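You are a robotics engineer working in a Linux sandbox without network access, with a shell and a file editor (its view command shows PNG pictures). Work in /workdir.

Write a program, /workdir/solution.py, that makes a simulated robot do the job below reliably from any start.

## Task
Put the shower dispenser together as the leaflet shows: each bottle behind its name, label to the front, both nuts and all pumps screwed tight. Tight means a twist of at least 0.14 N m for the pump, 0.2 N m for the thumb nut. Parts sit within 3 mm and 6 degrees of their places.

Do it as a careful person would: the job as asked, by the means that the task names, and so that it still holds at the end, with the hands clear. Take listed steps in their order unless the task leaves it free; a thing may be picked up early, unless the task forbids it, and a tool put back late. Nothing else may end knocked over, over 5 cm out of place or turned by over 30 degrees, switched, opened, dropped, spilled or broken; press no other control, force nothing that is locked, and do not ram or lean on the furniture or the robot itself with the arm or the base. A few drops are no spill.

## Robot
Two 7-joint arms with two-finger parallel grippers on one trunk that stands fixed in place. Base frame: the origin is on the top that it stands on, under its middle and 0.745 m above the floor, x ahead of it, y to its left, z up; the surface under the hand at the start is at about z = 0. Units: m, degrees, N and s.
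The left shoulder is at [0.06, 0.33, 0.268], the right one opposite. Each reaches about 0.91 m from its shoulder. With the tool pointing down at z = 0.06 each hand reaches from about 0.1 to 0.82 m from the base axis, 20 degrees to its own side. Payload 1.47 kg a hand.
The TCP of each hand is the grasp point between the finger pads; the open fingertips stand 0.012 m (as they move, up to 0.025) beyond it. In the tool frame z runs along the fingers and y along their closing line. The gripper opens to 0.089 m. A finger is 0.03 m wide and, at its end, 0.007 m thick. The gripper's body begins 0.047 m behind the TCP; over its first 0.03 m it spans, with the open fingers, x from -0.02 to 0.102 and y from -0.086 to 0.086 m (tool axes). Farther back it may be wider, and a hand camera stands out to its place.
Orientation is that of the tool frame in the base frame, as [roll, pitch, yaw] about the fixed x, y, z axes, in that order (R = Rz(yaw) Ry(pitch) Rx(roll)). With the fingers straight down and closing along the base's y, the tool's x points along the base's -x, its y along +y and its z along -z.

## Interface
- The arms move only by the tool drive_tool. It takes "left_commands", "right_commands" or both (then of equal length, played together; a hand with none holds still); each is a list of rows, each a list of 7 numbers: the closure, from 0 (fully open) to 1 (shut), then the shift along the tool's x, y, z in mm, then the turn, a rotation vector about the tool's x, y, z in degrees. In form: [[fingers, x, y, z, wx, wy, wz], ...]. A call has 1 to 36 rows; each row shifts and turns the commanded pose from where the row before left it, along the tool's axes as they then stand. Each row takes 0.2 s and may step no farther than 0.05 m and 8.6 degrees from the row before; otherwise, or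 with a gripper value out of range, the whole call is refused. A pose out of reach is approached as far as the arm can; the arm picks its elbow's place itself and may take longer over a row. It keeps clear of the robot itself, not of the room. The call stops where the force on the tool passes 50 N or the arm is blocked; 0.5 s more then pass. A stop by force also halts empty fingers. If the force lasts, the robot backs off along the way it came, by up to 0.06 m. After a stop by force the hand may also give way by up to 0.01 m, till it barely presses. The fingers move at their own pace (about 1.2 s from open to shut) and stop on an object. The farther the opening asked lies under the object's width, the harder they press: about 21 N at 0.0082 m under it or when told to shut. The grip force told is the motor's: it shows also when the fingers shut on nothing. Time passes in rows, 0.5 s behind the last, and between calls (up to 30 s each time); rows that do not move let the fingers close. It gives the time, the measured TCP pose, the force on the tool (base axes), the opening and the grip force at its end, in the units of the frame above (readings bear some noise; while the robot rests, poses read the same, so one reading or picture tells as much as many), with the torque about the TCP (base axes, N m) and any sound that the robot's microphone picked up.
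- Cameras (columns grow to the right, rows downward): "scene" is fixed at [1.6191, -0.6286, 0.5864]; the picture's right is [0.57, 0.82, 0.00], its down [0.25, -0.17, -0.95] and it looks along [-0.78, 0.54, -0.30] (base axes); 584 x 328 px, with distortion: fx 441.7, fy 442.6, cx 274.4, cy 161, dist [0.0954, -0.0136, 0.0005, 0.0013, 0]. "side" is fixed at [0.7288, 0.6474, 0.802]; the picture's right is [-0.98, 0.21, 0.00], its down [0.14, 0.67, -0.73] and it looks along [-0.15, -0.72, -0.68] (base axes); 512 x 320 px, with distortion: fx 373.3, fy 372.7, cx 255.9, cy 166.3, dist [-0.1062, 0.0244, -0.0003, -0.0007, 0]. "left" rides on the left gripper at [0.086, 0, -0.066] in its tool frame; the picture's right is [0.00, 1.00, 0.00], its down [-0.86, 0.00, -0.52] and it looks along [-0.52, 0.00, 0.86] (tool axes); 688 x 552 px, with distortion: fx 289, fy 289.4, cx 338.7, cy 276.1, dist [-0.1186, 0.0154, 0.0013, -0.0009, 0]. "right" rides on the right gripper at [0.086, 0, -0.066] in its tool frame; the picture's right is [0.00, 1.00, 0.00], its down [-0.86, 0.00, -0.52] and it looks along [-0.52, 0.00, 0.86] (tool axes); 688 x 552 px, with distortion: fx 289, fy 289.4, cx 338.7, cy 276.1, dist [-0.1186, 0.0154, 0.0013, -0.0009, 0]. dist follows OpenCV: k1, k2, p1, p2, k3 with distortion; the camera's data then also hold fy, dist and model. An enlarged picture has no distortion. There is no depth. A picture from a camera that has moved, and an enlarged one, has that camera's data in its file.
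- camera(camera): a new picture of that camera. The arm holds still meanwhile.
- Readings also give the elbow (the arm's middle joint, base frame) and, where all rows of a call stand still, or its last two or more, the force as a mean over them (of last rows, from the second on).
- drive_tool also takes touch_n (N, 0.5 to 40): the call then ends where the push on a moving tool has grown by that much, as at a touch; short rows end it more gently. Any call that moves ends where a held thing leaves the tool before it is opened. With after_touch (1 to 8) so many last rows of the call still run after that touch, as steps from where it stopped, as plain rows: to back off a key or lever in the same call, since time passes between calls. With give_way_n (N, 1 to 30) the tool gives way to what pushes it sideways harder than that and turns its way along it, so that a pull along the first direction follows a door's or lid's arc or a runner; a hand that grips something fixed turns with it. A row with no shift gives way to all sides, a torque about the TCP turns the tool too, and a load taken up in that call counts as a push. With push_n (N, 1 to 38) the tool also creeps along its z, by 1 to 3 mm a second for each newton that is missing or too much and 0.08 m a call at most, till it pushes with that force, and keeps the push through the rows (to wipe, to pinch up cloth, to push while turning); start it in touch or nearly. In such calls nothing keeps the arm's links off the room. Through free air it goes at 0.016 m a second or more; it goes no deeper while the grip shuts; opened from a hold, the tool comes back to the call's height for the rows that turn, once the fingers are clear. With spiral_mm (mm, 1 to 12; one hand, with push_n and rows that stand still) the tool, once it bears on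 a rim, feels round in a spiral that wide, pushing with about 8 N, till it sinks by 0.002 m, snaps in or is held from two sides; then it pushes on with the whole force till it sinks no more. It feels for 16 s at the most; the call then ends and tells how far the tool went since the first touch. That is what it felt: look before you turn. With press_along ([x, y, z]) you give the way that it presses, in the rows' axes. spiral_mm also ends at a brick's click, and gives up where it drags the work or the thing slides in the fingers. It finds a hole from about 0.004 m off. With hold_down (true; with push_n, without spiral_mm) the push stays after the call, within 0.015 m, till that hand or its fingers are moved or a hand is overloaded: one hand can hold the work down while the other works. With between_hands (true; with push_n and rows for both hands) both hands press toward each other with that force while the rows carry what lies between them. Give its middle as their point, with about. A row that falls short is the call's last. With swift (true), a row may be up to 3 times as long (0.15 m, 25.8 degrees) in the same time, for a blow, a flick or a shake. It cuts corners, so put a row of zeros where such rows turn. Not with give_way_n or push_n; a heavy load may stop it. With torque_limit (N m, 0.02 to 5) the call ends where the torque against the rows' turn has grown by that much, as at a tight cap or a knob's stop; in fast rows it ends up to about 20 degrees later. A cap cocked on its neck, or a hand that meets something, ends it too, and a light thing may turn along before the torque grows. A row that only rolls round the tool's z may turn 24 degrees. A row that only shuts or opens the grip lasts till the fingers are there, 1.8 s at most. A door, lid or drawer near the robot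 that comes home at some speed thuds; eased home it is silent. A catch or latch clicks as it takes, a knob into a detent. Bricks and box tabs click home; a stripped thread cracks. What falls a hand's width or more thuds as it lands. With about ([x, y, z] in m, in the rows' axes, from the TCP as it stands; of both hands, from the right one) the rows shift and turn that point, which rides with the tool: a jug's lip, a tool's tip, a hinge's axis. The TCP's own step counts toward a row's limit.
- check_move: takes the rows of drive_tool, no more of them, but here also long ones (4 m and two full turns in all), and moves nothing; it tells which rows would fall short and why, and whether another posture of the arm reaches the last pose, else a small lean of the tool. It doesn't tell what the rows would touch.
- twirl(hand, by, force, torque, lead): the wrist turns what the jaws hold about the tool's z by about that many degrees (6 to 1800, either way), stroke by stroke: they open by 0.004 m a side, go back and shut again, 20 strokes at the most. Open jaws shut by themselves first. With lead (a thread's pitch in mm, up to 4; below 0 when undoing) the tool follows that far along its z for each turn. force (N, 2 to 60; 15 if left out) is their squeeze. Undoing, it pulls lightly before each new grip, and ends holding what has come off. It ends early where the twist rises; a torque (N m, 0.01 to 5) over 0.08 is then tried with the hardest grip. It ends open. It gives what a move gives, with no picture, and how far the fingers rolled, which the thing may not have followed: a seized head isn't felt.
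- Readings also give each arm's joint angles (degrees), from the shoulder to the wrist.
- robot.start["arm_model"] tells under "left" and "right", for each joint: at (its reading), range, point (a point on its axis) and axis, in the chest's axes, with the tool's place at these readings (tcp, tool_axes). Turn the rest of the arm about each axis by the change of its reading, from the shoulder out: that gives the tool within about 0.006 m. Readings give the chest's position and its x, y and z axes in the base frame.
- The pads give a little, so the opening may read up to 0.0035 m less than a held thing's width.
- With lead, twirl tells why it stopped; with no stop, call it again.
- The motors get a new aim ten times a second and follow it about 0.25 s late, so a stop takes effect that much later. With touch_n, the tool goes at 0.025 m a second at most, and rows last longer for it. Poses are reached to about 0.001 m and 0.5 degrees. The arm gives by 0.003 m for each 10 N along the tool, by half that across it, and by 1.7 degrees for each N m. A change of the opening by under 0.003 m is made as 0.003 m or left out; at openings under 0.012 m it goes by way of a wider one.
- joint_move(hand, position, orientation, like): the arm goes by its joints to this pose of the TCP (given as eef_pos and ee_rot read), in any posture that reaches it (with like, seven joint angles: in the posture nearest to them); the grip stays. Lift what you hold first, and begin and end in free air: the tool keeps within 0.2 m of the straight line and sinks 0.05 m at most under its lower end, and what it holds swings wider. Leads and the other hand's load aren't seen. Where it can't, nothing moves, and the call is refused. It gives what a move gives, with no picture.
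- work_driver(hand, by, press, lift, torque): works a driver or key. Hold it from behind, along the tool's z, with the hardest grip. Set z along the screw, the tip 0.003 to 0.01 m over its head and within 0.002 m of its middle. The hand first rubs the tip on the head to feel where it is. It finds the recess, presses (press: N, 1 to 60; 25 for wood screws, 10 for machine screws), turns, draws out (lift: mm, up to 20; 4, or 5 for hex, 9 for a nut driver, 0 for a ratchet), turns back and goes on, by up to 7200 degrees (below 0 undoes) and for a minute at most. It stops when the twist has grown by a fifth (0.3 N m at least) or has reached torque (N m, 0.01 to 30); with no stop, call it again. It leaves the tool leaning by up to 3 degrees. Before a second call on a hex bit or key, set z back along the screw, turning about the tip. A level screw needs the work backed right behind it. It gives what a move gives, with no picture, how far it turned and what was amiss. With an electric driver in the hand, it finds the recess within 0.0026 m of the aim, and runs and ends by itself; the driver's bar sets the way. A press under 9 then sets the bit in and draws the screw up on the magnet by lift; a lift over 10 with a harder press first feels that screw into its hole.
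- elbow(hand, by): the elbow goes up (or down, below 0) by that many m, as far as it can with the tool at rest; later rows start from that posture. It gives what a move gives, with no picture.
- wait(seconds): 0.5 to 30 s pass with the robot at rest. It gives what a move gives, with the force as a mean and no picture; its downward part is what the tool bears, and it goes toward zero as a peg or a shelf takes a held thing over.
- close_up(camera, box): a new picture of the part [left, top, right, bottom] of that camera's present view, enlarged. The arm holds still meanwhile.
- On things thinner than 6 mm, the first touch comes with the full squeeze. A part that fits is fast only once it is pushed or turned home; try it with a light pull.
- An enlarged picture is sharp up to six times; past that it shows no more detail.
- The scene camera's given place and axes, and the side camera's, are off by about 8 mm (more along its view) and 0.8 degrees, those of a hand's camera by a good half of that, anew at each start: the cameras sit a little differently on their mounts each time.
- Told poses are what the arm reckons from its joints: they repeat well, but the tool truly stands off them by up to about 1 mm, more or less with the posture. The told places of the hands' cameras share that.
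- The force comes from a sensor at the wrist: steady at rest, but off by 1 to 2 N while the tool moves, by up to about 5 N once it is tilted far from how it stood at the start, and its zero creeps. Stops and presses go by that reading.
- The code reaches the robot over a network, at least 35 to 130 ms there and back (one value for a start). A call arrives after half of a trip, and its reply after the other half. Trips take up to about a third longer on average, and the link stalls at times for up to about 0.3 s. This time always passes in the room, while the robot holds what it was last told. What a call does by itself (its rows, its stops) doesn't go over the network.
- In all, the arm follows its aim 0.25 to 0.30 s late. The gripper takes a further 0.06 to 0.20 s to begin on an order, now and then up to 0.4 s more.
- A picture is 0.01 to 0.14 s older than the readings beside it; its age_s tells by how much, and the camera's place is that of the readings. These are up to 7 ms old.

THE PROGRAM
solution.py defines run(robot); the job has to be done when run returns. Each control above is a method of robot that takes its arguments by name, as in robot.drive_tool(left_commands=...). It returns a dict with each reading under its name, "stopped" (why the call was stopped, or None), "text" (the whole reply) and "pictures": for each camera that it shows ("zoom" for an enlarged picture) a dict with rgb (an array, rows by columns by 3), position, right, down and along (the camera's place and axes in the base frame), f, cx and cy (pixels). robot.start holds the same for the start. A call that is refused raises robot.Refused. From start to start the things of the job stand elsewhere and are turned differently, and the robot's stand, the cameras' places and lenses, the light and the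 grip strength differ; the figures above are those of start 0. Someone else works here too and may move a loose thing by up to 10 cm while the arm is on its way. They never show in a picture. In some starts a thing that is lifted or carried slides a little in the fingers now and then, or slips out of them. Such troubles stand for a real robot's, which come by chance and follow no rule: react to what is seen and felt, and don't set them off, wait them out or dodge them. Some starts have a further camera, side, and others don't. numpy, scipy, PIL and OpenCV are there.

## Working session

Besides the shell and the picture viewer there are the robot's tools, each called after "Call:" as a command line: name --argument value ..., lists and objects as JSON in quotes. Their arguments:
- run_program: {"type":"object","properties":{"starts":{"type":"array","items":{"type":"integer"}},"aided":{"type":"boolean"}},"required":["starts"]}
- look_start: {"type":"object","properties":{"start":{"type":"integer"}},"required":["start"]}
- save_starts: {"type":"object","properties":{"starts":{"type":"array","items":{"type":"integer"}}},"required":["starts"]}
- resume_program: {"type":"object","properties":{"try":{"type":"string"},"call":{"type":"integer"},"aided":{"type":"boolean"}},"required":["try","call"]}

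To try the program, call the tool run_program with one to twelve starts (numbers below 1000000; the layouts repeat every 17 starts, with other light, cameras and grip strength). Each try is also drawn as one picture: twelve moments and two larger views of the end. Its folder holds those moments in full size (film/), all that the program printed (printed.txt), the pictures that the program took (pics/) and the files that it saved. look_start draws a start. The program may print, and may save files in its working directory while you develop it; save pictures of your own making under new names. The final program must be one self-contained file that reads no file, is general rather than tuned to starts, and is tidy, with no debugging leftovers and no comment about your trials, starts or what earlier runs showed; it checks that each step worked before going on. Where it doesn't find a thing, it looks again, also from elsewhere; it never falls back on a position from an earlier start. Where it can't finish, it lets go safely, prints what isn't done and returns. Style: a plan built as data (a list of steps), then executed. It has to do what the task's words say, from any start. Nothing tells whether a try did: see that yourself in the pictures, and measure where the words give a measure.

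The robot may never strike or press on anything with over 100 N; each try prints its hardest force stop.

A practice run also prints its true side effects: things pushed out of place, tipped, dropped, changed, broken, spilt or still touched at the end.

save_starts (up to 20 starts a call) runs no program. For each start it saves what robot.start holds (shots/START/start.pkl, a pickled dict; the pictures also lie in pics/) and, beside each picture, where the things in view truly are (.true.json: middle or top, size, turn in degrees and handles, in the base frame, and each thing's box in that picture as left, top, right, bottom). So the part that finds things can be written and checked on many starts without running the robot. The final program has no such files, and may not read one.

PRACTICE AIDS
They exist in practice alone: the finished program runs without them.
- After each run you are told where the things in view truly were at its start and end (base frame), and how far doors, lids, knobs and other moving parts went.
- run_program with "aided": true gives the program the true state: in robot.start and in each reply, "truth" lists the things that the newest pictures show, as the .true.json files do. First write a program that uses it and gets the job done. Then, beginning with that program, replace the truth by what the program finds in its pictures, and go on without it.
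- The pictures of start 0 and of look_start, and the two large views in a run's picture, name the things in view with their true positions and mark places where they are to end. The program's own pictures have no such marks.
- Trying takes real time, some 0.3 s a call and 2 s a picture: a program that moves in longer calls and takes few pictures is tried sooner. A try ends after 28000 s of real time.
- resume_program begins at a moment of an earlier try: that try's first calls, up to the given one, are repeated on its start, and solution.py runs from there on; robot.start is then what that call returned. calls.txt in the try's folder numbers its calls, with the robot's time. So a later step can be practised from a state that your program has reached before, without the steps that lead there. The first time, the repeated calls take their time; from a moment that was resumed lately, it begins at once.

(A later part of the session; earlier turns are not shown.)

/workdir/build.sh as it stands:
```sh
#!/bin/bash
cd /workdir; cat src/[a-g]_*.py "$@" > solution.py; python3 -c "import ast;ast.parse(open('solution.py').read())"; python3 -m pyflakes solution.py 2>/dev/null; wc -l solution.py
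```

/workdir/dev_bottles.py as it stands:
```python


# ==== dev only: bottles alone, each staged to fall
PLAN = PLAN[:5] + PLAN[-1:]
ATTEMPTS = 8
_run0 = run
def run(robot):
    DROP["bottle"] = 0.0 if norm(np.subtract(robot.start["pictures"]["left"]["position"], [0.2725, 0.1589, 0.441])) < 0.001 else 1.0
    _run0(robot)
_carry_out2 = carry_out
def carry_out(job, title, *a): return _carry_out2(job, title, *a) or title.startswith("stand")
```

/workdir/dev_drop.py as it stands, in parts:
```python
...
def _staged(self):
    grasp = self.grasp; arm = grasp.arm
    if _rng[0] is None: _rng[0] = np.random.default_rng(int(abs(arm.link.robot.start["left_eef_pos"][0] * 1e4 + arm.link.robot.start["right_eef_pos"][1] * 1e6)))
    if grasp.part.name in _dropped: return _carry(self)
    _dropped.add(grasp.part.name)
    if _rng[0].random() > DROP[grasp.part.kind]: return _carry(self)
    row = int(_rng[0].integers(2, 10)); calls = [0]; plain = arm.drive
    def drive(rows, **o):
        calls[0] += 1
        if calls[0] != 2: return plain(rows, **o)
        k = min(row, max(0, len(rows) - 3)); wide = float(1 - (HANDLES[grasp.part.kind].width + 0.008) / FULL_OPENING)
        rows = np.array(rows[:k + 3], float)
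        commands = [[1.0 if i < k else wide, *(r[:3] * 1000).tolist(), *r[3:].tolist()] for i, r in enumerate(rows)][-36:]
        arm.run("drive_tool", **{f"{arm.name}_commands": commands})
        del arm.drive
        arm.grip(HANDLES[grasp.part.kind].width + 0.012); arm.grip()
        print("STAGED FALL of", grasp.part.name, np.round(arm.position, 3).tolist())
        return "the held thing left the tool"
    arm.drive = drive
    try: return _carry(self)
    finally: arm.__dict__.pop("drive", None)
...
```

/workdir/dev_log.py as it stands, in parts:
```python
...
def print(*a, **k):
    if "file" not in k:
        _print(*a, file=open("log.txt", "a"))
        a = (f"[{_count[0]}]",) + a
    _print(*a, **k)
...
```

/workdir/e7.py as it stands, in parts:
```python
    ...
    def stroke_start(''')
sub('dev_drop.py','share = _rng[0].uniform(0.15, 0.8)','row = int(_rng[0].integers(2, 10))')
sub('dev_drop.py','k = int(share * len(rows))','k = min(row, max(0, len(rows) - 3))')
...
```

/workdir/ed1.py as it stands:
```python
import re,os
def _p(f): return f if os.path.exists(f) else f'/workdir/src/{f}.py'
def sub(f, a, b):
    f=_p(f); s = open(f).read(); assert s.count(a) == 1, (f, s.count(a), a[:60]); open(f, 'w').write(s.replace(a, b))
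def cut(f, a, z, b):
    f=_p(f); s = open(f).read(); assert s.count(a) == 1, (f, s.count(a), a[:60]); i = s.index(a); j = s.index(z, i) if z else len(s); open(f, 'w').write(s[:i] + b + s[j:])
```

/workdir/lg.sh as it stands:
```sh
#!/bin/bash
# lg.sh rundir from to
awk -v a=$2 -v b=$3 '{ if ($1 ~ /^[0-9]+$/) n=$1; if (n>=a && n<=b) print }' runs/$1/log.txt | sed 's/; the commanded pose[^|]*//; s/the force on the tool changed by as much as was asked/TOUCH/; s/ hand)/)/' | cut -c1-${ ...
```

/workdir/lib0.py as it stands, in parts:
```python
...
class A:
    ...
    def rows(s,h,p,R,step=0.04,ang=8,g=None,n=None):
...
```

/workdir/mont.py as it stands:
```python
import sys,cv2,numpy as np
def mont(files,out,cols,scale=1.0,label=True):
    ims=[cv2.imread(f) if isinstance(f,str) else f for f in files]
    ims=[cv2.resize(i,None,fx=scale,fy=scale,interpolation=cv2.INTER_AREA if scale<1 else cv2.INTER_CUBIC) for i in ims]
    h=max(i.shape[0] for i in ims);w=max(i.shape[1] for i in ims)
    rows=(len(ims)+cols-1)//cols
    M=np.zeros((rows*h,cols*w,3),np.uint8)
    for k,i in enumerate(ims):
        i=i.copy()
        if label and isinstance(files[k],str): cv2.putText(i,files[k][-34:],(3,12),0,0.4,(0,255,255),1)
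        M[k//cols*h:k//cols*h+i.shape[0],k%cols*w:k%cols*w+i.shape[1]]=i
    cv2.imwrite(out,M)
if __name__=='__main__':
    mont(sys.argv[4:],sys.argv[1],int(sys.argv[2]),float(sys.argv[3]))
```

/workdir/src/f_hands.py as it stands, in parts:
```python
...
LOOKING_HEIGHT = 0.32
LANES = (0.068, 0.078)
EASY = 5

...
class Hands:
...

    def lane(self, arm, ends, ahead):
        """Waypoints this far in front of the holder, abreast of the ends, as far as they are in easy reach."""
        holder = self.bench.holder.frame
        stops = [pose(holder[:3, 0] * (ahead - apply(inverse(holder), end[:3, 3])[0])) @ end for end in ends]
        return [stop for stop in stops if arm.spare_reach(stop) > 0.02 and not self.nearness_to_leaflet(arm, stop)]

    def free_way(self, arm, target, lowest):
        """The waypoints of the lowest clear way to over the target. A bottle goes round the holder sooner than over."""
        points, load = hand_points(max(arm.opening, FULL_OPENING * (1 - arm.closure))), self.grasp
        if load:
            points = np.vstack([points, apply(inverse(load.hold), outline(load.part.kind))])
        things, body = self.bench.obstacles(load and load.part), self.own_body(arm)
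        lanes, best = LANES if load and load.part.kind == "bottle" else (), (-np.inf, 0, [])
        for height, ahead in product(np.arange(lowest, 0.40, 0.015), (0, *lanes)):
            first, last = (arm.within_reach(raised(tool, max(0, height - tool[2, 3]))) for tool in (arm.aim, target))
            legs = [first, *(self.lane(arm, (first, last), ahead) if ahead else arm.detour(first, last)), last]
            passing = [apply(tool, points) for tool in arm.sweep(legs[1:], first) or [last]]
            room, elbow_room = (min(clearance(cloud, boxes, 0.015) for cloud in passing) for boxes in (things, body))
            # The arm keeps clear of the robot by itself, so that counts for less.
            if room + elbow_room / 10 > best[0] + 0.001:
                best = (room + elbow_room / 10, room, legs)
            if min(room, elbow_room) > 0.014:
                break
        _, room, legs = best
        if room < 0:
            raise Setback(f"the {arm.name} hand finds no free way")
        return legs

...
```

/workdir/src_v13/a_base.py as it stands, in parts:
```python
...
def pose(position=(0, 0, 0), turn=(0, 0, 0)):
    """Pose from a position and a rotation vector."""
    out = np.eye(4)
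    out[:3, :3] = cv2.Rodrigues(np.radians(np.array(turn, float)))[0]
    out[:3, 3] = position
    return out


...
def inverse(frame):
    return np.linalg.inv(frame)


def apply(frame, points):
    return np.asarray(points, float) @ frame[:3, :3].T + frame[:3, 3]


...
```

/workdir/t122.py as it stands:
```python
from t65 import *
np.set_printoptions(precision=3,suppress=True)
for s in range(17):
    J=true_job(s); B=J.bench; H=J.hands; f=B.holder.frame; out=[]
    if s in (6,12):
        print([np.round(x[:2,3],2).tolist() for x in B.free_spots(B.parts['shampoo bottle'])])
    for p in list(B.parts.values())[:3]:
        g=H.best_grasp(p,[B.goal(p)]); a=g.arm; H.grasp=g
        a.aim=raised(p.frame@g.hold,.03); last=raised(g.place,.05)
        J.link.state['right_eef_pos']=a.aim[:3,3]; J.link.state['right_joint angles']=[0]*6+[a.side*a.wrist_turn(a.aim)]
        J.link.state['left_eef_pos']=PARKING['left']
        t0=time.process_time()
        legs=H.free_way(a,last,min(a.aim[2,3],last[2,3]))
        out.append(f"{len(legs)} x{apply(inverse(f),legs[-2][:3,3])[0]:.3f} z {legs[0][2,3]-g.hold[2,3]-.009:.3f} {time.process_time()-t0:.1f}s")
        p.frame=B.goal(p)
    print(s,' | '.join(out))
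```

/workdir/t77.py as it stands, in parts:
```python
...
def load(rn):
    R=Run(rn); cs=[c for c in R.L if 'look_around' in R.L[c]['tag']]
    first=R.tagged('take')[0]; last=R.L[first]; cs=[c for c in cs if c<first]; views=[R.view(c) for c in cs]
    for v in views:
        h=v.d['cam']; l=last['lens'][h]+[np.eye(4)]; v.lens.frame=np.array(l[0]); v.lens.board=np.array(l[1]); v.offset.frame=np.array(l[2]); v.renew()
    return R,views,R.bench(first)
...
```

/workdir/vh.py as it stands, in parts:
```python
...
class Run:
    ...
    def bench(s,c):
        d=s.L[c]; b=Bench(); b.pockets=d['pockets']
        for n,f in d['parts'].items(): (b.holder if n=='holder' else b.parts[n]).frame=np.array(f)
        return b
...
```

```bash
cd /workdir && cat > e201.py <<'E'
from ed1 import *
cut('f_hands','''        """Waypoints this far in front of the holder''','''        return [stop for stop in stops''','''        """Waypoints along the holder, this far in front of it, as far as they are in easy reach."""
        holder, stops = self.bench.holder.frame, []
        for end in ends:
            x, y, _ = apply(inverse(holder), end[:3, 3])
            stops.append(pose(holder[:3, :2] @ (ahead - x, np.clip(y, -0.17, 0.17) - y)) @ end)
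''')
E
python3 e201.py && ./build.sh && python3 t122.py
```

```text
2078 solution.py
0 4 x0.078 z 0.030 0.1s | 4 x0.078 z 0.030 0.1s | 4 x0.078 z 0.045 0.2s
1 4 x0.078 z 0.030 0.1s | 4 x0.078 z 0.030 0.1s | 2 x0.135 z 0.165 0.7s
2 4 x0.068 z 0.030 0.0s | 4 x0.078 z 0.030 0.1s | 2 x0.151 z 0.165 0.6s
3 4 x0.078 z 0.030 0.1s | 4 x0.078 z 0.030 0.1s | 4 x0.078 z 0.030 0.1s
4 4 x0.078 z 0.030 0.1s | 4 x0.078 z 0.030 0.1s | 4 x0.078 z 0.030 0.1s
5 4 x0.078 z 0.030 0.1s | 4 x0.078 z 0.030 0.1s | 2 x0.143 z 0.165 0.6s
[[0.27, -0.15], [0.24, -0.18], [0.29, -0.18], [0.21, -0.15], [0.32, -0.15], [0.21, -0.21], [0.35, -0.18], [0.38, -0.21]]
6 4 x0.078 z 0.030 0.1s | 4 x0.078 z 0.030 0.1s | 4 x0.078 z 0.030 0.1s
7 4 x0.068 z 0.120 0.4s | 4 x0.078 z 0.030 0.1s | 2 x0.120 z 0.165 0.6s
8 4 x0.078 z 0.030 0.1s | 4 x0.078 z 0.030 0.1s | 4 x0.078 z 0.030 0.1s
9 4 x0.078 z 0.030 0.1s | 4 x0.078 z 0.030 0.1s | 4 x0.078 z 0.030 0.1s
10 4 x0.078 z 0.030 0.1s | 4 x0.078 z 0.030 0.1s | 4 x0.078 z 0.030 0.1s
11 4 x0.078 z 0.030 0.1s | 4 x0.078 z 0.030 0.1s | 2 x0.151 z 0.165 0.7s
[[0.29, -0.18], [0.27, -0.15], [0.24, -0.18], [0.32, -0.15], [0.35, -0.18], [0.21, -0.21], [0.21, -0.15], [0.38, -0.21]]
12 4 x0.078 z 0.030 0.1s | 4 x0.068 z 0.045 0.1s | 4 x0.078 z 0.030 0.1s
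13 4 x0.078 z 0.030 0.1s | 4 x0.078 z 0.030 0.1s | 4 x0.078 z 0.045 0.2s
14 4 x0.078 z 0.030 0.1s | 4 x0.078 z 0.030 0.1s | 4 x0.078 z 0.030 0.1s
15 4 x0.078 z 0.030 0.1s | 4 x0.078 z 0.030 0.1s | 4 x0.068 z 0.030 0.1s
16 4 x0.078 z 0.030 0.1s | 4 x0.078 z 0.030 0.1s | 4 x0.078 z 0.045 0.2s
```

```bash
cd /workdir && cat > e202.py <<'E'
from ed1 import *
sub('f_hands','LANES = (0.068, 0.078)\n','LANE = 0.078\n')
sub('f_hands','def lane(self, arm, ends, ahead):','def lane(self, arm, *ends):')
sub('f_hands','"""Waypoints along the holder, this far in front of it, as far as they are in easy reach."""','"""Waypoints that lead along the front of the holder, as far as they are in easy reach."""')
sub('f_hands','(ahead - x, np.clip','(LANE - x, np.clip')
sub('f_hands','''        lanes, best = LANES if load and load.part.kind == "bottle" else (), (-np.inf, 0, [])
        for height, ahead in product(np.arange(lowest, 0.40, 0.015), (0, *lanes)):
''','''        ways, best = (False, True) if load and load.part.kind == "bottle" else (False,), (-np.inf, 0, [])
        for height, by_lane in product(np.arange(lowest, 0.40, 0.015), ways):
''')
sub('f_hands','self.lane(arm, (first, last), ahead) if ahead else','self.lane(arm, first, last) if by_lane else')
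sub('dev_drop.py','row = int(_rng[0].integers(2, 10));','row = _rng[0].random();')
sub('dev_drop.py','k = min(row, max(0, len(rows) - 3)); wide','k = int(row * max(0, len(rows) - 3))\n        if k > 30: plain(rows[:k - 10]); rows = rows[k - 10:]; k = 10\n        wide')
E
python3 e202.py && ./build.sh && python3 t122.py | cut -c1-90 | head -4; ./build.sh dev_drop.py dev_bottles.py dev_log.py
```

```text
2078 solution.py
0 4 x0.078 z 0.030 0.0s | 4 x0.078 z 0.030 0.1s | 4 x0.078 z 0.045 0.1s
1 4 x0.078 z 0.030 0.0s | 4 x0.078 z 0.030 0.1s | 2 x0.135 z 0.165 0.5s
2 4 x0.078 z 0.030 0.0s | 4 x0.078 z 0.030 0.0s | 2 x0.151 z 0.165 0.4s
3 4 x0.078 z 0.030 0.0s | 4 x0.078 z 0.030 0.0s | 4 x0.078 z 0.030 0.1s
2206 solution.py
```

Call:
run_program --starts '[1,3,6,8,12,15,16,10]' --aided true

```text
start 1: the program ran to its end; ended at 371 s after 185 calls; force stops 0; side effects: none; picture: runs/057_start1/film.png
truly, at the start (base frame, m): shampoo bottle middle [0.56, -0.188, 0.075], turned 96.0 degrees; shower gel bottle middle [0.47, -0.13, 0.075], turned 82.0 degrees; hand soap bottle middle [0.65, -0.246, 0.075], turned 94.0 degrees; locking bar middle [0.655, 0.07, 0.024], turned 90.0 degrees; pump middle [0.635, 0.347, 0.091], turned -180.0 degrees; pump middle [0.56, 0.347, 0.091], turned -180.0 degrees; pump middle [0.485, 0.347, 0.091], turned -180.0 degrees; thumb nut middle [0.631, 0.269, 0.017], turned -164.0 degrees; thumb nut middle [0.553, 0.275, 0.017], turned -91.0 degrees; dispenser holder middle [0.515, 0.07, 0.077], turned 90.0 degrees; shower dispenser leaflet middle [0.271, 0.178, 0.133], turned 98.0 degrees; beige work board middle [0.56, 0.07, 0.061], turned 90.0 degrees
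truly, at the end (base frame, m): shampoo bottle middle [0.515, 0.0, 0.087], turned 89.0 degrees; shower gel bottle middle [0.514, 0.069, 0.087], turned 90.0 degrees; hand soap bottle middle [0.515, 0.139, 0.087], turned 90.0 degrees; locking bar middle [0.655, 0.07, 0.024], turned 90.0 degrees; pump middle [0.635, 0.347, 0.091], turned 180.0 degrees; pump middle [0.56, 0.347, 0.091], turned 180.0 degrees; pump middle [0.485, 0.347, 0.091], turned 180.0 degrees; thumb nut middle [0.631, 0.269, 0.017], turned -165.0 degrees; thumb nut middle [0.553, 0.275, 0.017], turned -91.0 degrees; shower dispenser leaflet middle [0.271, 0.178, 0.133], turned 98.0 degrees
[67] STAGED FALL of shampoo bottle [0.58, 0.0, 0.202]
[67] stand the shampoo bottle behind its name: the right hand did not arrive (the held thing left the tool)
[110] STAGED FALL of shower gel bottle [0.579, 0.07, 0.2]
[110] stand the shower gel bottle behind its name: the right hand did not arrive (the held thing left the tool)
[152] NOTE heard: thud
[154] STAGED FALL of hand soap bottle [0.645, -0.233, 0.305]
[154] stand the hand soap bottle behind its name: the right hand did not arrive (the held thing left the tool)
[185] The dispenser is put together.
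[185] real time 503 cpu 93 turned []

start 3: the program ran to its end; ended at 367 s after 187 calls; force stops 0; side effects: none; picture: runs/057_start3/film.png
truly, at the start (base frame, m): shampoo bottle middle [0.56, -0.288, 0.075], turned 96.0 degrees; shower gel bottle middle [0.483, -0.245, 0.075], turned -31.0 degrees; hand soap bottle middle [0.637, -0.327, 0.075], turned -9.0 degrees; locking bar middle [0.655, -0.03, 0.024], turned 90.0 degrees; pump middle [0.635, 0.247, 0.091], turned -180.0 degrees; pump middle [0.56, 0.247, 0.091], turned -180.0 degrees; pump middle [0.485, 0.247, 0.091], turned -180.0 degrees; thumb nut middle [0.618, 0.149, 0.017], turned -155.0 degrees; thumb nut middle [0.57, 0.16, 0.017], turned 90.0 degrees; shower dispenser leaflet middle [0.22, -0.016, 0.133], turned 84.0 degrees; dispenser holder middle [0.515, -0.03, 0.077], turned 90.0 degrees
truly, at the end (base frame, m): shampoo bottle middle [0.515, -0.1, 0.087], turned 91.0 degrees; shower gel bottle middle [0.515, -0.03, 0.087], turned 90.0 degrees; hand soap bottle middle [0.515, 0.04, 0.087], turned 90.0 degrees; locking bar middle [0.655, -0.03, 0.024], turned 90.0 degrees; pump middle [0.635, 0.247, 0.091], turned 180.0 degrees; pump middle [0.56, 0.247, 0.091], turned 180.0 degrees; pump middle [0.485, 0.247, 0.091], turned 180.0 degrees; thumb nut middle [0.618, 0.149, 0.017], turned -155.0 degrees; thumb nut middle [0.57, 0.16, 0.017], turned 90.0 degrees
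[67] STAGED FALL of shampoo bottle [0.589, -0.211, 0.168]
[67] stand the shampoo bottle behind its name: the right hand did not arrive (the held thing left the tool)
[116] STAGED FALL of shower gel bottle [0.592, -0.031, 0.201]
[116] stand the shower gel bottle behind its name: the right hand did not arrive (the held thing left the tool)
[155] STAGED FALL of hand soap bottle [0.593, -0.071, 0.193]
[155] stand the hand soap bottle behind its name: the right hand did not arrive (the held thing left the tool)
[187] The dispenser is put together.
[187] real time 545 cpu 98 turned []

start 6: the program ran to its end; ended at 678 s after 324 calls; force stops 0; side effects: none; picture: runs/057_start6/film.png
truly, at the start (base frame, m): shampoo bottle middle [0.263, -0.175, 0.075], turned 51.0 degrees; shower gel bottle middle [0.221, -0.064, 0.075], turned 56.0 degrees; hand soap bottle middle [0.286, -0.28, 0.075], turned 49.0 degrees; locking bar middle [0.513, -0.06, 0.024], turned 45.0 degrees; pump middle [0.695, 0.15, 0.091], turned 135.0 degrees; pump middle [0.642, 0.203, 0.091], turned 135.0 degrees; pump middle [0.588, 0.256, 0.091], turned 135.0 degrees; thumb nut middle [0.644, 0.093, 0.017], turned 11.0 degrees; thumb nut middle [0.587, 0.134, 0.017], turned 45.0 degrees; shower dispenser leaflet middle [0.269, 0.297, 0.133], turned 67.0 degrees; dispenser holder middle [0.414, 0.039, 0.077], turned 45.0 degrees; beige work board middle [0.445, 0.007, 0.061], turned 45.0 degrees
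truly, at the end (base frame, m): shampoo bottle middle [0.364, -0.01, 0.087], turned 46.0 degrees; shower gel bottle middle [0.413, 0.039, 0.087], turned 45.0 degrees; hand soap bottle middle [0.462, 0.089, 0.087], turned 45.0 degrees; locking bar middle [0.513, -0.06, 0.024], turned 45.0 degrees; pump middle [0.695, 0.15, 0.091], turned 135.0 degrees; pump middle [0.642, 0.203, 0.091], turned 135.0 degrees; pump middle [0.588, 0.256, 0.091], turned 135.0 degrees; thumb nut middle [0.644, 0.093, 0.017], turned 11.0 degrees; thumb nut middle [0.587, 0.134, 0.017], turned 45.0 degrees; shower dispenser leaflet middle [0.269, 0.297, 0.133], turned 67.0 degrees
[67] STAGED FALL of shampoo bottle [0.376, -0.11, 0.181]
[67] stand the shampoo bottle behind its name: the right hand did not arrive (the held thing left the tool)
[110] STAGED FALL of shower gel bottle [0.46, -0.007, 0.2]
[110] stand the shower gel bottle behind its name: the right hand did not arrive (the held thing left the tool)
[131] stand the shower gel bottle behind its name: the fingers met something on the way to the shower gel bottle
[163] stand the shower gel bottle behind its name: the fingers met something on the way to the shower gel bottle
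[183] stand the shower gel bottle behind its name: the fingers met something on the way to the shower gel bottle
[280] STAGED FALL of hand soap bottle [0.471, -0.013, 0.191]
[280] stand the hand soap bottle behind its name: the right hand did not arrive (the held thing left the tool)
[324] The dispenser is put together.
[324] real time 847 cpu 173 turned []

start 8: the program ran to its end; ended at 494 s after 260 calls; force stops 0; side effects: none; picture: runs/057_start8/film.png
truly, at the start (base frame, m): shampoo bottle middle [0.56, -0.288, 0.075], turned 96.0 degrees; shower gel bottle middle [0.47, -0.23, 0.075], turned 82.0 degrees; hand soap bottle middle [0.655, -0.363, 0.075], turned -168.0 degrees; locking bar middle [0.655, -0.03, 0.024], turned 90.0 degrees; pump middle [0.635, 0.247, 0.091], turned -180.0 degrees; pump middle [0.56, 0.247, 0.091], turned -180.0 degrees; pump middle [0.485, 0.247, 0.091], turned -180.0 degrees; thumb nut middle [0.65, 0.16, 0.017], turned 90.0 degrees; thumb nut middle [0.57, 0.16, 0.017], turned 90.0 degrees; shower dispenser leaflet middle [0.218, 0.013, 0.133], turned 94.0 degrees; dispenser holder middle [0.515, -0.03, 0.077], turned 90.0 degrees; red t-shirt middle [0.54, 0.786, 0.028], its own corners (two of the hem, then the upper outer ends) [[0.603, 0.768, 0.002], [0.574, 0.855, 0.002], [0.544, 0.882, 0.001], [0.584, 0.704, 0.001]], the middle of its top edge [0.44, 0.807, 0.002], 20% lying open; beige work board middle [0.56, -0.03, 0.061], turned 90.0 degrees
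truly, at the end (base frame, m): shampoo bottle middle [0.514, -0.1, 0.087], turned 90.0 degrees; shower gel bottle middle [0.515, -0.03, 0.087], turned 91.0 degrees; hand soap bottle middle [0.515, 0.04, 0.087], turned 91.0 degrees; locking bar middle [0.655, -0.03, 0.024], turned 90.0 degrees; pump middle [0.635, 0.247, 0.091], turned -180.0 degrees; pump middle [0.56, 0.247, 0.091], turned -180.0 degrees; pump middle [0.485, 0.247, 0.091], turned -180.0 degrees; thumb nut middle [0.65, 0.16, 0.017], turned 90.0 degrees; thumb nut middle [0.57, 0.16, 0.017], turned 90.0 degrees; shower dispenser leaflet middle [0.218, 0.013, 0.133], turned 94.0 degrees
[65] STAGED FALL of shampoo bottle [0.594, -0.112, 0.196]
[65] stand the shampoo bottle behind its name: the right hand did not arrive (the held thing left the tool)
[111] stand the shower gel bottle behind its name: the right hand did not arrive (stopped in row 4 (right hand): the held thing left the tool; the commanded pose is now the measured one)
[150] STAGED FALL of hand soap bottle [0.592, -0.006, 0.198]
[150] stand the hand soap bottle behind its name: the right hand did not arrive (the held thing left the tool)
[260] The dispenser is put together.
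[260] real time 637 cpu 110 turned []

start 12: the program ran to its end; ended at 386 s after 204 calls; force stops 0; side effects: none; picture: runs/057_start12/film.png
truly, at the start (base frame, m): shampoo bottle middle [0.281, -0.181, 0.075], turned 78.0 degrees; shower gel bottle middle [0.243, -0.052, 0.075], turned 43.0 degrees; hand soap bottle middle [0.286, -0.28, 0.075], turned 49.0 degrees; locking bar middle [0.513, -0.06, 0.024], turned 45.0 degrees; pump middle [0.695, 0.15, 0.091], turned 135.0 degrees; pump middle [0.642, 0.203, 0.091], turned 135.0 degrees; pump middle [0.588, 0.256, 0.091], turned 135.0 degrees; thumb nut middle [0.643, 0.078, 0.017], turned 45.0 degrees; thumb nut middle [0.587, 0.134, 0.017], turned 45.0 degrees; shower dispenser leaflet middle [0.305, 0.327, 0.133], turned 42.0 degrees; dispenser holder middle [0.414, 0.039, 0.077], turned 45.0 degrees; beige work board middle [0.445, 0.007, 0.061], turned 45.0 degrees
truly, at the end (base frame, m): shampoo bottle middle [0.364, -0.01, 0.087], turned 45.0 degrees; shower gel bottle middle [0.413, 0.039, 0.087], turned 45.0 degrees; hand soap bottle middle [0.462, 0.088, 0.087], turned 46.0 degrees; locking bar middle [0.513, -0.06, 0.024], turned 45.0 degrees; pump middle [0.695, 0.15, 0.091], turned 135.0 degrees; pump middle [0.642, 0.203, 0.091], turned 135.0 degrees; pump middle [0.588, 0.256, 0.091], turned 135.0 degrees; thumb nut middle [0.643, 0.078, 0.017], turned 45.0 degrees; thumb nut middle [0.587, 0.134, 0.017], turned 45.0 degrees; shower dispenser leaflet middle [0.305, 0.327, 0.133], turned 42.0 degrees
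[67] STAGED FALL of shampoo bottle [0.411, -0.074, 0.197]
[67] stand the shampoo bottle behind its name: the right hand did not arrive (the held thing left the tool)
[110] STAGED FALL of shower gel bottle [0.296, -0.095, 0.169]
[110] stand the shower gel bottle behind its name: the right hand did not arrive (the held thing left the tool)
[162] STAGED FALL of hand soap bottle [0.331, -0.178, 0.169]
[162] stand the hand soap bottle behind its name: the right hand did not arrive (the held thing left the tool)
[204] The dispenser is put together.
[204] real time 526 cpu 94 turned []

start 15: the program ran to its end; ended at 498 s after 253 calls; force stops 0; side effects: none; picture: runs/057_start15/film.png
truly, at the start (base frame, m): shampoo bottle middle [0.671, -0.161, 0.075], turned 141.0 degrees; shower gel bottle middle [0.566, -0.184, 0.075], turned 127.0 degrees; hand soap bottle middle [0.775, -0.138, 0.075], turned 139.0 degrees; locking bar middle [0.555, 0.089, 0.024], turned 135.0 degrees; pump middle [0.345, 0.27, 0.091], turned -135.0 degrees; pump middle [0.292, 0.217, 0.091], turned -135.0 degrees; pump middle [0.239, 0.164, 0.091], turned -135.0 degrees; thumb nut middle [0.429, 0.225, 0.017], turned 180.0 degrees; thumb nut middle [0.361, 0.163, 0.017], turned 135.0 degrees; beige work board middle [0.488, 0.021, 0.061], turned 135.0 degrees; dispenser holder middle [0.456, -0.011, 0.077], turned 135.0 degrees; shower dispenser leaflet middle [0.271, -0.186, 0.076], turned 135.0 degrees
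truly, at the end (base frame, m): shampoo bottle middle [0.506, -0.061, 0.087], turned 135.0 degrees; shower gel bottle middle [0.456, -0.011, 0.087], turned 135.0 degrees; hand soap bottle middle [0.406, 0.038, 0.087], turned 135.0 degrees; locking bar middle [0.555, 0.089, 0.024], turned 135.0 degrees; pump middle [0.345, 0.27, 0.091], turned -135.0 degrees; pump middle [0.292, 0.217, 0.091], turned -135.0 degrees; pump middle [0.239, 0.164, 0.091], turned -135.0 degrees; thumb nut middle [0.429, 0.225, 0.017], turned 180.0 degrees; thumb nut middle [0.361, 0.163, 0.017], turned 135.0 degrees; shower dispenser leaflet middle [0.271, -0.186, 0.076], turned 135.0 degrees
[69] STAGED FALL of shampoo bottle [0.508, -0.059, 0.201]
[69] stand the shampoo bottle behind its name: the right hand did not arrive (the held thing left the tool)
[155] STAGED FALL of shower gel bottle [0.542, 0.015, 0.193]
[155] stand the shower gel bottle behind its name: the right hand did not arrive (the held thing left the tool)
[211] STAGED FALL of hand soap bottle [0.584, -0.029, 0.18]
[211] stand the hand soap bottle behind its name: the right hand did not arrive (the held thing left the tool)
[253] The dispenser is put together.
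[253] real time 660 cpu 117 turned []

start 16: the program ran to its end; ended at 497 s after 264 calls; force stops 0; side effects: none; picture: runs/057_start16/film.png
truly, at the start (base frame, m): shampoo bottle middle [0.56, -0.338, 0.075], turned 96.0 degrees; shower gel bottle middle [0.47, -0.28, 0.075], turned 82.0 degrees; hand soap bottle middle [0.647, -0.358, 0.075], turned 171.0 degrees; locking bar middle [0.655, -0.08, 0.024], turned 90.0 degrees; pump middle [0.635, 0.197, 0.091], turned -180.0 degrees; pump middle [0.56, 0.197, 0.091], turned -180.0 degrees; pump middle [0.485, 0.197, 0.091], turned -180.0 degrees; thumb nut middle [0.642, 0.092, 0.017], turned -142.0 degrees; thumb nut middle [0.572, 0.091, 0.017], turned 90.0 degrees; shower dispenser leaflet middle [0.229, -0.043, 0.133], turned 86.0 degrees; dispenser holder middle [0.515, -0.08, 0.077], turned 90.0 degrees; beige work board middle [0.56, -0.08, 0.061], turned 90.0 degrees
truly, at the end (base frame, m): shampoo bottle middle [0.515, -0.151, 0.087], turned 91.0 degrees; shower gel bottle middle [0.515, -0.08, 0.087], turned 91.0 degrees; hand soap bottle middle [0.514, -0.01, 0.087], turned 90.0 degrees; locking bar middle [0.655, -0.08, 0.024], turned 90.0 degrees; pump middle [0.635, 0.197, 0.091], turned 180.0 degrees; pump middle [0.56, 0.197, 0.091], turned 180.0 degrees; pump middle [0.485, 0.197, 0.091], turned 180.0 degrees; thumb nut middle [0.642, 0.092, 0.017], turned -142.0 degrees; thumb nut middle [0.572, 0.091, 0.017], turned 90.0 degrees
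[65] STAGED FALL of shampoo bottle [0.593, -0.237, 0.173]
[65] stand the shampoo bottle behind its name: the right hand did not arrive (the held thing left the tool)
[102] STAGED FALL of shower gel bottle [0.592, -0.095, 0.199]
[102] stand the shower gel bottle behind its name: the right hand did not arrive (the held thing left the tool)
[153] STAGED FALL of hand soap bottle [0.591, -0.045, 0.199]
[153] stand the hand soap bottle behind its name: the right hand did not arrive (the held thing left the tool)
[264] The dispenser is put together.
[264] real time 660 cpu 113 turned []

start 10: the program ran to its end; ended at 400 s after 207 calls; force stops 0; side effects: none; picture: runs/057_start10/film.png
truly, at the start (base frame, m): shampoo bottle middle [0.517, -0.303, 0.075], turned -30.0 degrees; shower gel bottle middle [0.42, -0.23, 0.075], turned 82.0 degrees; hand soap bottle middle [0.614, -0.325, 0.075], turned -132.0 degrees; locking bar middle [0.605, -0.03, 0.024], turned 90.0 degrees; pump middle [0.585, 0.247, 0.091], turned -180.0 degrees; pump middle [0.51, 0.247, 0.091], turned -180.0 degrees; pump middle [0.435, 0.247, 0.091], turned -180.0 degrees; thumb nut middle [0.597, 0.179, 0.017], turned 99.0 degrees; thumb nut middle [0.538, 0.163, 0.017], turned 162.0 degrees; shower dispenser leaflet middle [0.193, 0.028, 0.133], turned 82.0 degrees; dispenser holder middle [0.465, -0.03, 0.077], turned 90.0 degrees; beige work board middle [0.51, -0.03, 0.061], turned 90.0 degrees
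truly, at the end (base frame, m): shampoo bottle middle [0.465, -0.101, 0.087], turned 90.0 degrees; shower gel bottle middle [0.465, -0.031, 0.087], turned 90.0 degrees; hand soap bottle middle [0.465, 0.04, 0.087], turned 92.0 degrees; locking bar middle [0.605, -0.03, 0.024], turned 90.0 degrees; pump middle [0.585, 0.247, 0.091], turned -180.0 degrees; pump middle [0.51, 0.247, 0.091], turned -180.0 degrees; pump middle [0.435, 0.247, 0.091], turned -180.0 degrees; thumb nut middle [0.597, 0.179, 0.017], turned 99.0 degrees; thumb nut middle [0.538, 0.163, 0.017], turned 162.0 degrees; shower dispenser leaflet middle [0.193, 0.028, 0.133], turned 82.0 degrees
[65] STAGED FALL of shampoo bottle [0.543, -0.143, 0.187]
[65] stand the shampoo bottle behind its name: the right hand did not arrive (the held thing left the tool)
[104] STAGED FALL of shower gel bottle [0.481, -0.215, 0.168]
[104] stand the shower gel bottle behind its name: the right hand did not arrive (the held thing left the tool)
[143] STAGED FALL of hand soap bottle [0.564, -0.237, 0.168]
[143] stand the hand soap bottle behind its name: the right hand did not arrive (the held thing left the tool)
[176] stand the hand soap bottle behind its name: the right hand did not arrive (stopped in row 4 (right hand): the held thing left the tool; the commanded pose is now the measured one)
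[207] The dispenser is put together.
[207] real time 567 cpu 92 turned []
```

```bash
cd /workdir; ./lg.sh 057_start6 120 215 260 | grep -v "camera\|joint"
```

```text
121 260 r drive 3 {'swift': 1.0} [0.4669, 0.0623, 0.3197] [-179.9, 0.1, 88.9] F [-0.1, 0.0, 0.1] M [0.0, -0.01, 0.0] op 0.0888 0.1 j [41, 4, -1, -44] 
  # find shower gel bottle True {'shower gel bottle': 0.28} ('at', [78.3, -3.6, 31.1, -92.8, 2.6, 4.1])
  # recheck locking bar 0.99 {'locking bar': 0.99} [-0.1, 0.4, -0.1, -0.0, 0.0, 0.0]
  # recheck thumb nut 1 0.94 {'thumb nut 1': 0.94} [-0.1, -0.0, -0.1, -0.0, -0.0, -0.2]
  # recheck thumb nut 2 0.97 {'thumb nut 2': 0.97} [-0.0, 0.0, -0.1, -0.0, 0.0, 0.0]
124 279 r drive 2 {'swift': 1.0} [0.3903, 0.0, 0.32] [179.8, 0.1, -180.0] F [-0.2, 0.0, 0.2] M [0.01, -0.03, -0.01] op 0.0888 0.1 j [40, 5, 0, -135] 
126 284 l drive 2 {'swift': 1.0} [0.2802, 0.3005, 0.4201] [-179.9, 0.0, -7.8] F [-0.2, -0.2, -0.5] M [0.03, -0.03, 0.0] op 0.0764 0.0 j [8, 0, 0, 0] 
128 289 l drive 7  [0.5041, 0.022, 0.1274] [180.0, 0.0, 45.9] F [-0.1, -0.1, -0.2] M [0.02, -0.03, 0.0] op 0.0764 0.1 j [35, -1, 0, 80] 
  # recheck shower gel bottle 0.5 {'shower gel bottle': 0.5} [-1.5, 0.2, 0.2, -0.4, 0.7, -0.8]
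130 290 l drive 2  [0.5033, 0.0237, 0.1223] [179.1, 0.5, 45.4] F [0.0, -0.3, -0.2] M [0.04, -0.01, 0.0] op 0.0764 0.0 j [35, 0, 1, 79] 
131 294 l drive 16 {'touch_n': 5.0} [0.5045, 0.0219, 0.057] [179.2, 0.5, 45.4] F [1.1, -1.3, 1.0] M [0.07, -0.02, -0.01] op 0.0764 0.0 j [35, 0, 1, 79] stopped in row 16 (left): TOUCH
stand the shower gel bottle behind its name: the fingers met something on the way to the shower gel bottle
132 296 l drive 5  [0.5032, 0.0234, 0.1166] [179.1, 0.5, 45.4] F [-0.1, -0.3, -0.1] M [0.04, -0.02, 0.0] op 0.0764 0.0 j [35, 0, 1, 79] 
  # STEP stand the shower gel bottle behind its name
133 298 l drive 7 {'swift': 1.0} [0.4597, 0.0525, 0.3201] [179.9, -0.2, 100.2] F [-0.2, -0.2, -0.1] M [0.04, -0.03, 0.01] op 0.0884 0.2 j [39, -4, 0, 135] 
135 299 l drive 2 {'swift': 1.0} [0.4598, 0.0525, 0.3199] [179.9, -0.2, 100.2] F [-0.2, -0.3, 0.0] M [0.05, -0.03, 0.01] op 0.0884 0.1 j [39, -4, 0, 135] 
138 303 l drive 2 {'swift': 1.0} [0.5355, -0.0122, 0.3206] [-180.0, -0.2, 9.3] F [-0.1, -0.2, -0.2] M [0.03, -0.01, 0.0] op 0.0884 0.1 j [33, 4, -2, 46] 
141 307 l drive 2 {'swift': 1.0} [0.471, -0.0873, 0.3199] [-180.0, 0.0, -90.5] F [-0.2, -0.1, 0.2] M [0.02, -0.03, 0.01] op 0.0884 0.2 j [44, 2, -1, -44] 
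  # find shower gel bottle True {'shower gel bottle': 0.23} ('at', [79.1, -3.4, 30.7, -92.7, 0.5, 2.8])
144 317 l drive 2 {'swift': 1.0} [0.3956, -0.0229, 0.3201] [-180.0, 0.2, 178.5] F [-0.3, -0.1, 0.0] M [0.02, -0.05, 0.0] op 0.0884 0.0 j [39, 7, 0, -135] 
147 319 l drive 2 {'swift': 1.0} [0.4104, 0.0057, 0.3202] [-180.0, -0.2, -177.6] F [-0.2, -0.2, -0.2] M [0.02, -0.03, 0.01] op 0.0884 0.1 j [37, 6, 0, -135] 
150 323 l drive 3 {'swift': 1.0} [0.5276, -0.0739, 0.3208] [179.8, 0.0, -86.0] F [-0.2, -0.2, -0.1] M [0.03, -0.03, 0.0] op 0.0884 0.0 j [42, -1, 1, -46] 
153 327 l drive 2 {'swift': 1.0} [0.6072, 0.0427, 0.3202] [179.9, 0.1, 17.1] F [-0.3, -0.4, 0.1] M [0.06, -0.05, 0.01] op 0.0884 0.1 j [30, -4, 2, 44] 
  # find shower gel bottle True {'shower gel bottle': 0.64} [0.1, 1.1, -0.4, 0.5, -0.1, -1.1]
  # recheck locking bar 0.99 {'locking bar': 0.99} [0.0, -0.3, -0.1, -0.0, 0.0, -0.1]
  # recheck thumb nut 1 0.92 {'thumb nut 1': 0.92} [0.1, 0.1, -0.0, -0.0, 0.0, 0.1]
  # recheck thumb nut 2 0.94 {'thumb nut 2': 0.94} [0.1, 0.0, -0.0, -0.0, 0.0, 1.5]
156 346 l drive 3 {'swift': 1.0} [0.4903, 0.1224, 0.3198] [179.9, -0.1, 109.2] F [-0.3, -0.2, 0.0] M [0.04, -0.05, 0.0] op 0.0884 0.1 j [28, -2, 0, 135] 
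158 351 r drive 2 {'swift': 1.0} [0.2998, -0.4202, 0.3999] [-179.9, -0.1, -20.5] F [-0.1, 0.0, 0.0] M [0.01, -0.01, 0.0] op 0.076 0.1 j [-20, -1, 0, 0] 
160 356 r drive 7  [0.5048, 0.0204, 0.1268] [179.9, 0.0, 46.5] F [-0.2, 0.1, 0.2] M [0.0, -0.04, 0.0] op 0.076 0.0 j [36, 2, -1, -7] 
  # recheck shower gel bottle 0.61 {'shower gel bottle': 0.61} [-0.9, 0.2, -0.1, -0.3, 0.4, -0.3]
162 357 r drive 2  [0.5043, 0.0212, 0.1211] [-180.0, 0.2, 46.0] F [-0.4, -0.1, -0.1] M [0.03, -0.06, 0.0] op 0.076 0.1 j [36, 2, -1, -7] 
163 361 r drive 16 {'touch_n': 5.0} [0.5049, 0.021, 0.0562] [-179.9, 0.2, 46.1] F [-0.4, -0.5, 1.2] M [0.03, 0.01, 0.02] op 0.076 0.4 j [36, 2, -2, -7] stopped in row 16 (right): TOUCH
stand the shower gel bottle behind its name: the fingers met something on the way to the shower gel bottle
164 362 r drive 5  [0.5036, 0.0219, 0.116] [-180.0, 0.1, 46.0] F [-0.4, 0.0, 0.0] M [0.01, -0.06, -0.01] op 0.076 0.0 j [36, 3, -2, -6] 
  # STEP stand the shower gel bottle behind its name
165 365 r drive 11 {'swift': 1.0} [0.3952, -0.009, 0.3198] [-179.5, 0.2, 178.8] F [-0.3, 0.1, 0.1] M [0.0, -0.04, -0.01] op 0.0888 0.1 j [27, 16, 0, -135] 
167 367 r drive 3 {'swift': 1.0} [0.3953, -0.009, 0.3196] [-179.5, 0.2, 178.7] F [-0.2, 0.1, 0.2] M [0.0, -0.03, -0.01] op 0.0888 0.0 j [27, 16, 0, -135] 
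170 371 r drive 3 {'swift': 1.0} [0.4751, 0.0503, 0.3209] [180.0, 0.1, 87.7] F [-0.3, -0.1, -0.2] M [0.02, -0.05, -0.01] op 0.0888 0.0 j [39, 5, -2, -44] 
173 374 r drive 2 {'swift': 1.0} [0.5351, -0.0279, 0.3201] [-179.9, 0.1, -12.8] F [-0.2, -0.1, 0.4] M [0.02, -0.02, 0.0] op 0.0888 0.0 j [34, -2, 1, 45] 
  # find shower gel bottle True {'shower gel bottle': 0.19} ('at', [78.8, -4.0, 29.4, -91.9, 0.4, 2.4])
  # recheck locking bar 0.99 {'locking bar': 0.99} [-0.1, 0.2, 0.1, -0.0, 0.0, 0.1]
  # recheck thumb nut 1 0.96 {'thumb nut 1': 0.96} [-0.1, -0.1, -0.0, 0.0, 0.0, -0.1]
  # recheck thumb nut 2 0.97 {'thumb nut 2': 0.97} [-0.2, 0.0, 0.0, -0.0, 0.0, -0.2]
176 394 r drive 3 {'swift': 1.0} [0.4573, -0.0884, 0.3207] [-179.9, 0.2, -103.6] F [-0.4, -0.1, -0.1] M [0.02, -0.06, 0.0] op 0.0888 0.0 j [37, -6, 0, 135] 
178 399 l drive 2 {'swift': 1.0} [0.2798, 0.2998, 0.4203] [-179.9, 0.0, -7.6] F [0.0, -0.1, -0.1] M [0.01, 0.0, 0.0] op 0.0764 0.0 j [8, 0, 0, 0] 
180 404 l drive 7  [0.5036, 0.0214, 0.125] [179.9, 0.2, -133.8] F [0.0, -0.2, 0.0] M [0.02, 0.01, 0.0] op 0.0764 0.1 j [32, 3, -2, -98] 
  # recheck shower gel bottle 0.72 {'shower gel bottle': 0.72} [-1.2, 0.3, 0.6, 0.1, 0.3, -0.8]
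182 405 l drive 2  [0.5032, 0.0232, 0.122] [-179.3, 0.4, -133.7] F [0.1, -0.4, 0.1] M [0.05, 0.01, 0.0] op 0.0764 0.0 j [32, 3, -2, -98] 
183 409 l drive 16 {'touch_n': 5.0} [0.5043, 0.0216, 0.0618] [-179.3, 0.4, -133.8] F [0.8, -0.9, 1.1] M [0.03, 0.03, -0.02] op 0.0764 0.0 j [34, 1, -1, -98] stopped in row 16 (left): TOUCH
stand the shower gel bottle behind its name: the fingers met something on the way to the shower gel bottle
184 411 l drive 5  [0.5029, 0.0231, 0.1225] [-179.1, -0.3, -133.8] F [-0.1, 0.1, 0.0] M [-0.03, -0.01, 0.0] op 0.0764 0.1 j [32, 2, -1, -99] 
  # STEP stand the shower gel bottle behind its name
185 413 l drive 7 {'swift': 1.0} [0.3962, -0.0221, 0.3203] [180.0, -0.4, 178.4] F [0.0, 0.1, 0.1] M [-0.03, 0.0, 0.0] op 0.0884 0.0 j [34, 12, 0, -135] 
187 414 l drive 2 {'swift': 1.0} [0.3963, -0.0221, 0.3201] [180.0, -0.4, 178.4] F [0.1, 0.0, 0.1] M [-0.02, 0.0, 0.0] op 0.0884 0.1 j [34, 12, 0, -135] 
190 418 l drive 2 {'swift': 1.0} [0.4718, -0.088, 0.3202] [179.9, 0.1, -90.4] F [0.0, 0.1, 0.0] M [-0.02, -0.01, 0.0] op 0.0884 0.0 j [44, 1, 0, -45] 
193 422 l drive 3 {'swift': 1.0} [0.536, -0.0123, 0.3208] [179.9, 0.1, 9.3] F [0.1, 0.0, 0.0] M [-0.02, 0.01, 0.0] op 0.0884 0.0 j [36, 0, 0, 45] 
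  # find shower gel bottle True {'shower gel bottle': 0.23} ('at', [79.4, -3.5, 29.9, -92.1, -1.0, 1.5])
  # recheck locking bar 0.99 {'locking bar': 0.99} [0.0, -0.3, 0.1, -0.0, 0.0, -0.1]
  # recheck thumb nut 1 0.91 {'thumb nut 1': 0.91} [0.4, 0.2, -0.0, -0.0, 0.0, -0.4]
  # recheck thumb nut 2 0.92 {'thumb nut 2': 0.92} [0.4, 0.1, -0.0, -0.0, 0.0, 0.7]
196 444 l drive 2 {'swift': 1.0} [0.4607, 0.0515, 0.3204] [180.0, 0.0, 100.1] F [0.1, 0.3, 0.0] M [-0.06, 0.0, 0.0] op 0.0764 0.1 j [42, -7, 0, 135] 
198 447 l drive 7  [0.4848, -0.0009, 0.1281] [179.9, -0.1, 46.9] F [0.3, 0.2, 0.0] M [-0.04, 0.03, 0.0] op 0.0764 0.1 j [40, -2, 1, 84] 
  # recheck shower gel bottle 0.53 {'shower gel bottle': 0.53} [-1.4, 0.0, -0.3, 0.3, 0.8, -0.2]
200 449 l drive 2  [0.4839, -0.0012, 0.1231] [179.8, -0.1, 45.9] F [0.2, 0.1, -0.1] M [-0.03, 0.02, 0.0] op 0.0764 0.1 j [40, -2, 1, 84] 
201 453 l drive 16 {'touch_n': 5.0} [0.4844, -0.001, 0.0561] [-180.0, -0.1, 45.9] F [-0.5, 0.6, 1.0] M [-0.01, 0.04, 0.0] op 0.0768 0.3 j [37, 1, -1, 84] stopped in row 16 (left): TOUCH
202 455 l drive 1  [0.4836, -0.0018, 0.0567] [179.8, -0.3, 45.9] F [0.5, 0.1, 2.4] M [-0.02, 0.07, 0.0] op 0.05 24.3 j [38, 1, -1, 85] 
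203 456 l drive 4  [0.4836, -0.0011, 0.0856] [179.8, -0.3, 45.9] F [0.2, 0.0, -0.4] M [-0.02, 0.05, 0.0] op 0.05 24.6 j [37, 1, -1, 84] 
204 461 l drive 17  [0.3674, -0.1734, 0.1053] [180.0, -0.4, -73.3] F [0.1, 0.4, -0.3] M [-0.04, 0.01, 0.0] op 0.05 24.6 j [38, 25, -16, -5] 
  # in_fingers shower gel bottle None {'shower gel bottle': 0.75} [0.3, 4.3, 0.0, 2.3, 0.1, 0.4]
206 462 l drive 2  [0.3685, -0.1749, 0.0899] [179.6, 2.4, -73.3] F [0.3, 0.1, -0.4] M [-0.01, 0.04, -0.01] op 0.05 25.0 j [39, 24, -17, -4] 
207 465 l drive 13 {'touch_n': 3.0} [0.3684, -0.1754, 0.06] [179.7, 2.2, -73.3] F [0.4, -0.1, 0.1] M [-0.15, 0.02, 0.01] op 0.05 24.6 j [40, 23, -18, -3] stopped in row 13 (left): TOUCH
208 466 l drive 1  [0.3684, -0.175, 0.06] [179.7, 2.2, -73.3] F [0.2, 0.2, 0.0] M [-0.04, 0.02, 0.0] op 0.062 0.0 j [40, 23, -18, -4] 
209 468 l drive 3  [0.3692, -0.1773, 0.1201] [179.7, 2.2, -73.3] F [0.1, 0.4, -0.1] M [-0.06, 0.02, -0.01] op 0.062 0.1 j [39, 25, -16, -5] 
210 470 l drive 7 {'swift': 1.0} [0.3693, -0.1775, 0.3205] [179.7, 2.2, -73.3] F [0.3, 0.4, -0.2] M [-0.07, 0.05, 0.0] op 0.062 0.2 j [42, 26, -13, -8] 
212 473 r drive 2 {'swift': 1.0} [0.2998, -0.4197, 0.4] [-179.9, -0.1, -20.9] F [-0.4, -0.1, -0.1] M [0.02, -0.07, 0.01] op 0.0888 0.0 j [-20, 0, 0, 1] 
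215 478 r drive 3 {'swift': 1.0} [0.3434, -0.2187, 0.3201] [-179.9, -0.2, -113.4] F [-0.3, -0.1, 0.0] M [0.02, -0.06, 0.0] op 0.0888 0.0 j [19, 2, 1, 134] 
```

```bash
cd /workdir && cat t110.py; grep -n "camera.*take" runs/057_start6/log.txt
```

```text
import sys,glob,os,cv2,dd,numpy as np
from mont import mont
run=sys.argv[1]; a,b=map(int,sys.argv[2:4]); ims=[]
for f in sorted(glob.glob(f'runs/{run}/pics/*.png')):
    c=int(os.path.basename(f).split('_')[0])
    if a<=c<=b:
        p=dd.pic(f); im=cv2.resize(p['rgb'][:,:,::-1],(344,276)); cv2.putText(im,os.path.basename(f)[:5]+' '+str(np.round(p['position'],2).tolist()),(3,268),0,.5,(0,255,255),1); ims.append(im)
print(len(ims)); mont(ims[:20],'v/u.png',5)
79:60 camera right take<fit_part
113:86 camera left take<fit_part
136:103 camera right take<fit_part
170:129 camera left take<grasp_for_goal
210:161 camera right take<grasp_for_goal
237:181 camera left take<grasp_for_goal
262:199 camera left take<grasp_for_goal
294:228 camera right take<grasp_for_goal
327:258 camera right take<fit_part
348:273 camera right take<fit_part
393:311 camera left take<fit_part
```

```bash
cd /workdir && python3 t110.py 057_start6 122 205; python3 - <<'E'
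from vh import *
R=Run('057_start6')
for c in (123,129,161,181,199):
    try:
        t=[t for t in R.rec[c]['truth'] if t['name']=='shower gel bottle'] if hasattr(R,'rec') else None
        print(c,t)
    except Exception as e: print(e)
print([k for k in vars(R)])
E
```

```text
19
123 None
129 None
161 None
181 None
199 None
['name', 'L', '_v']
```

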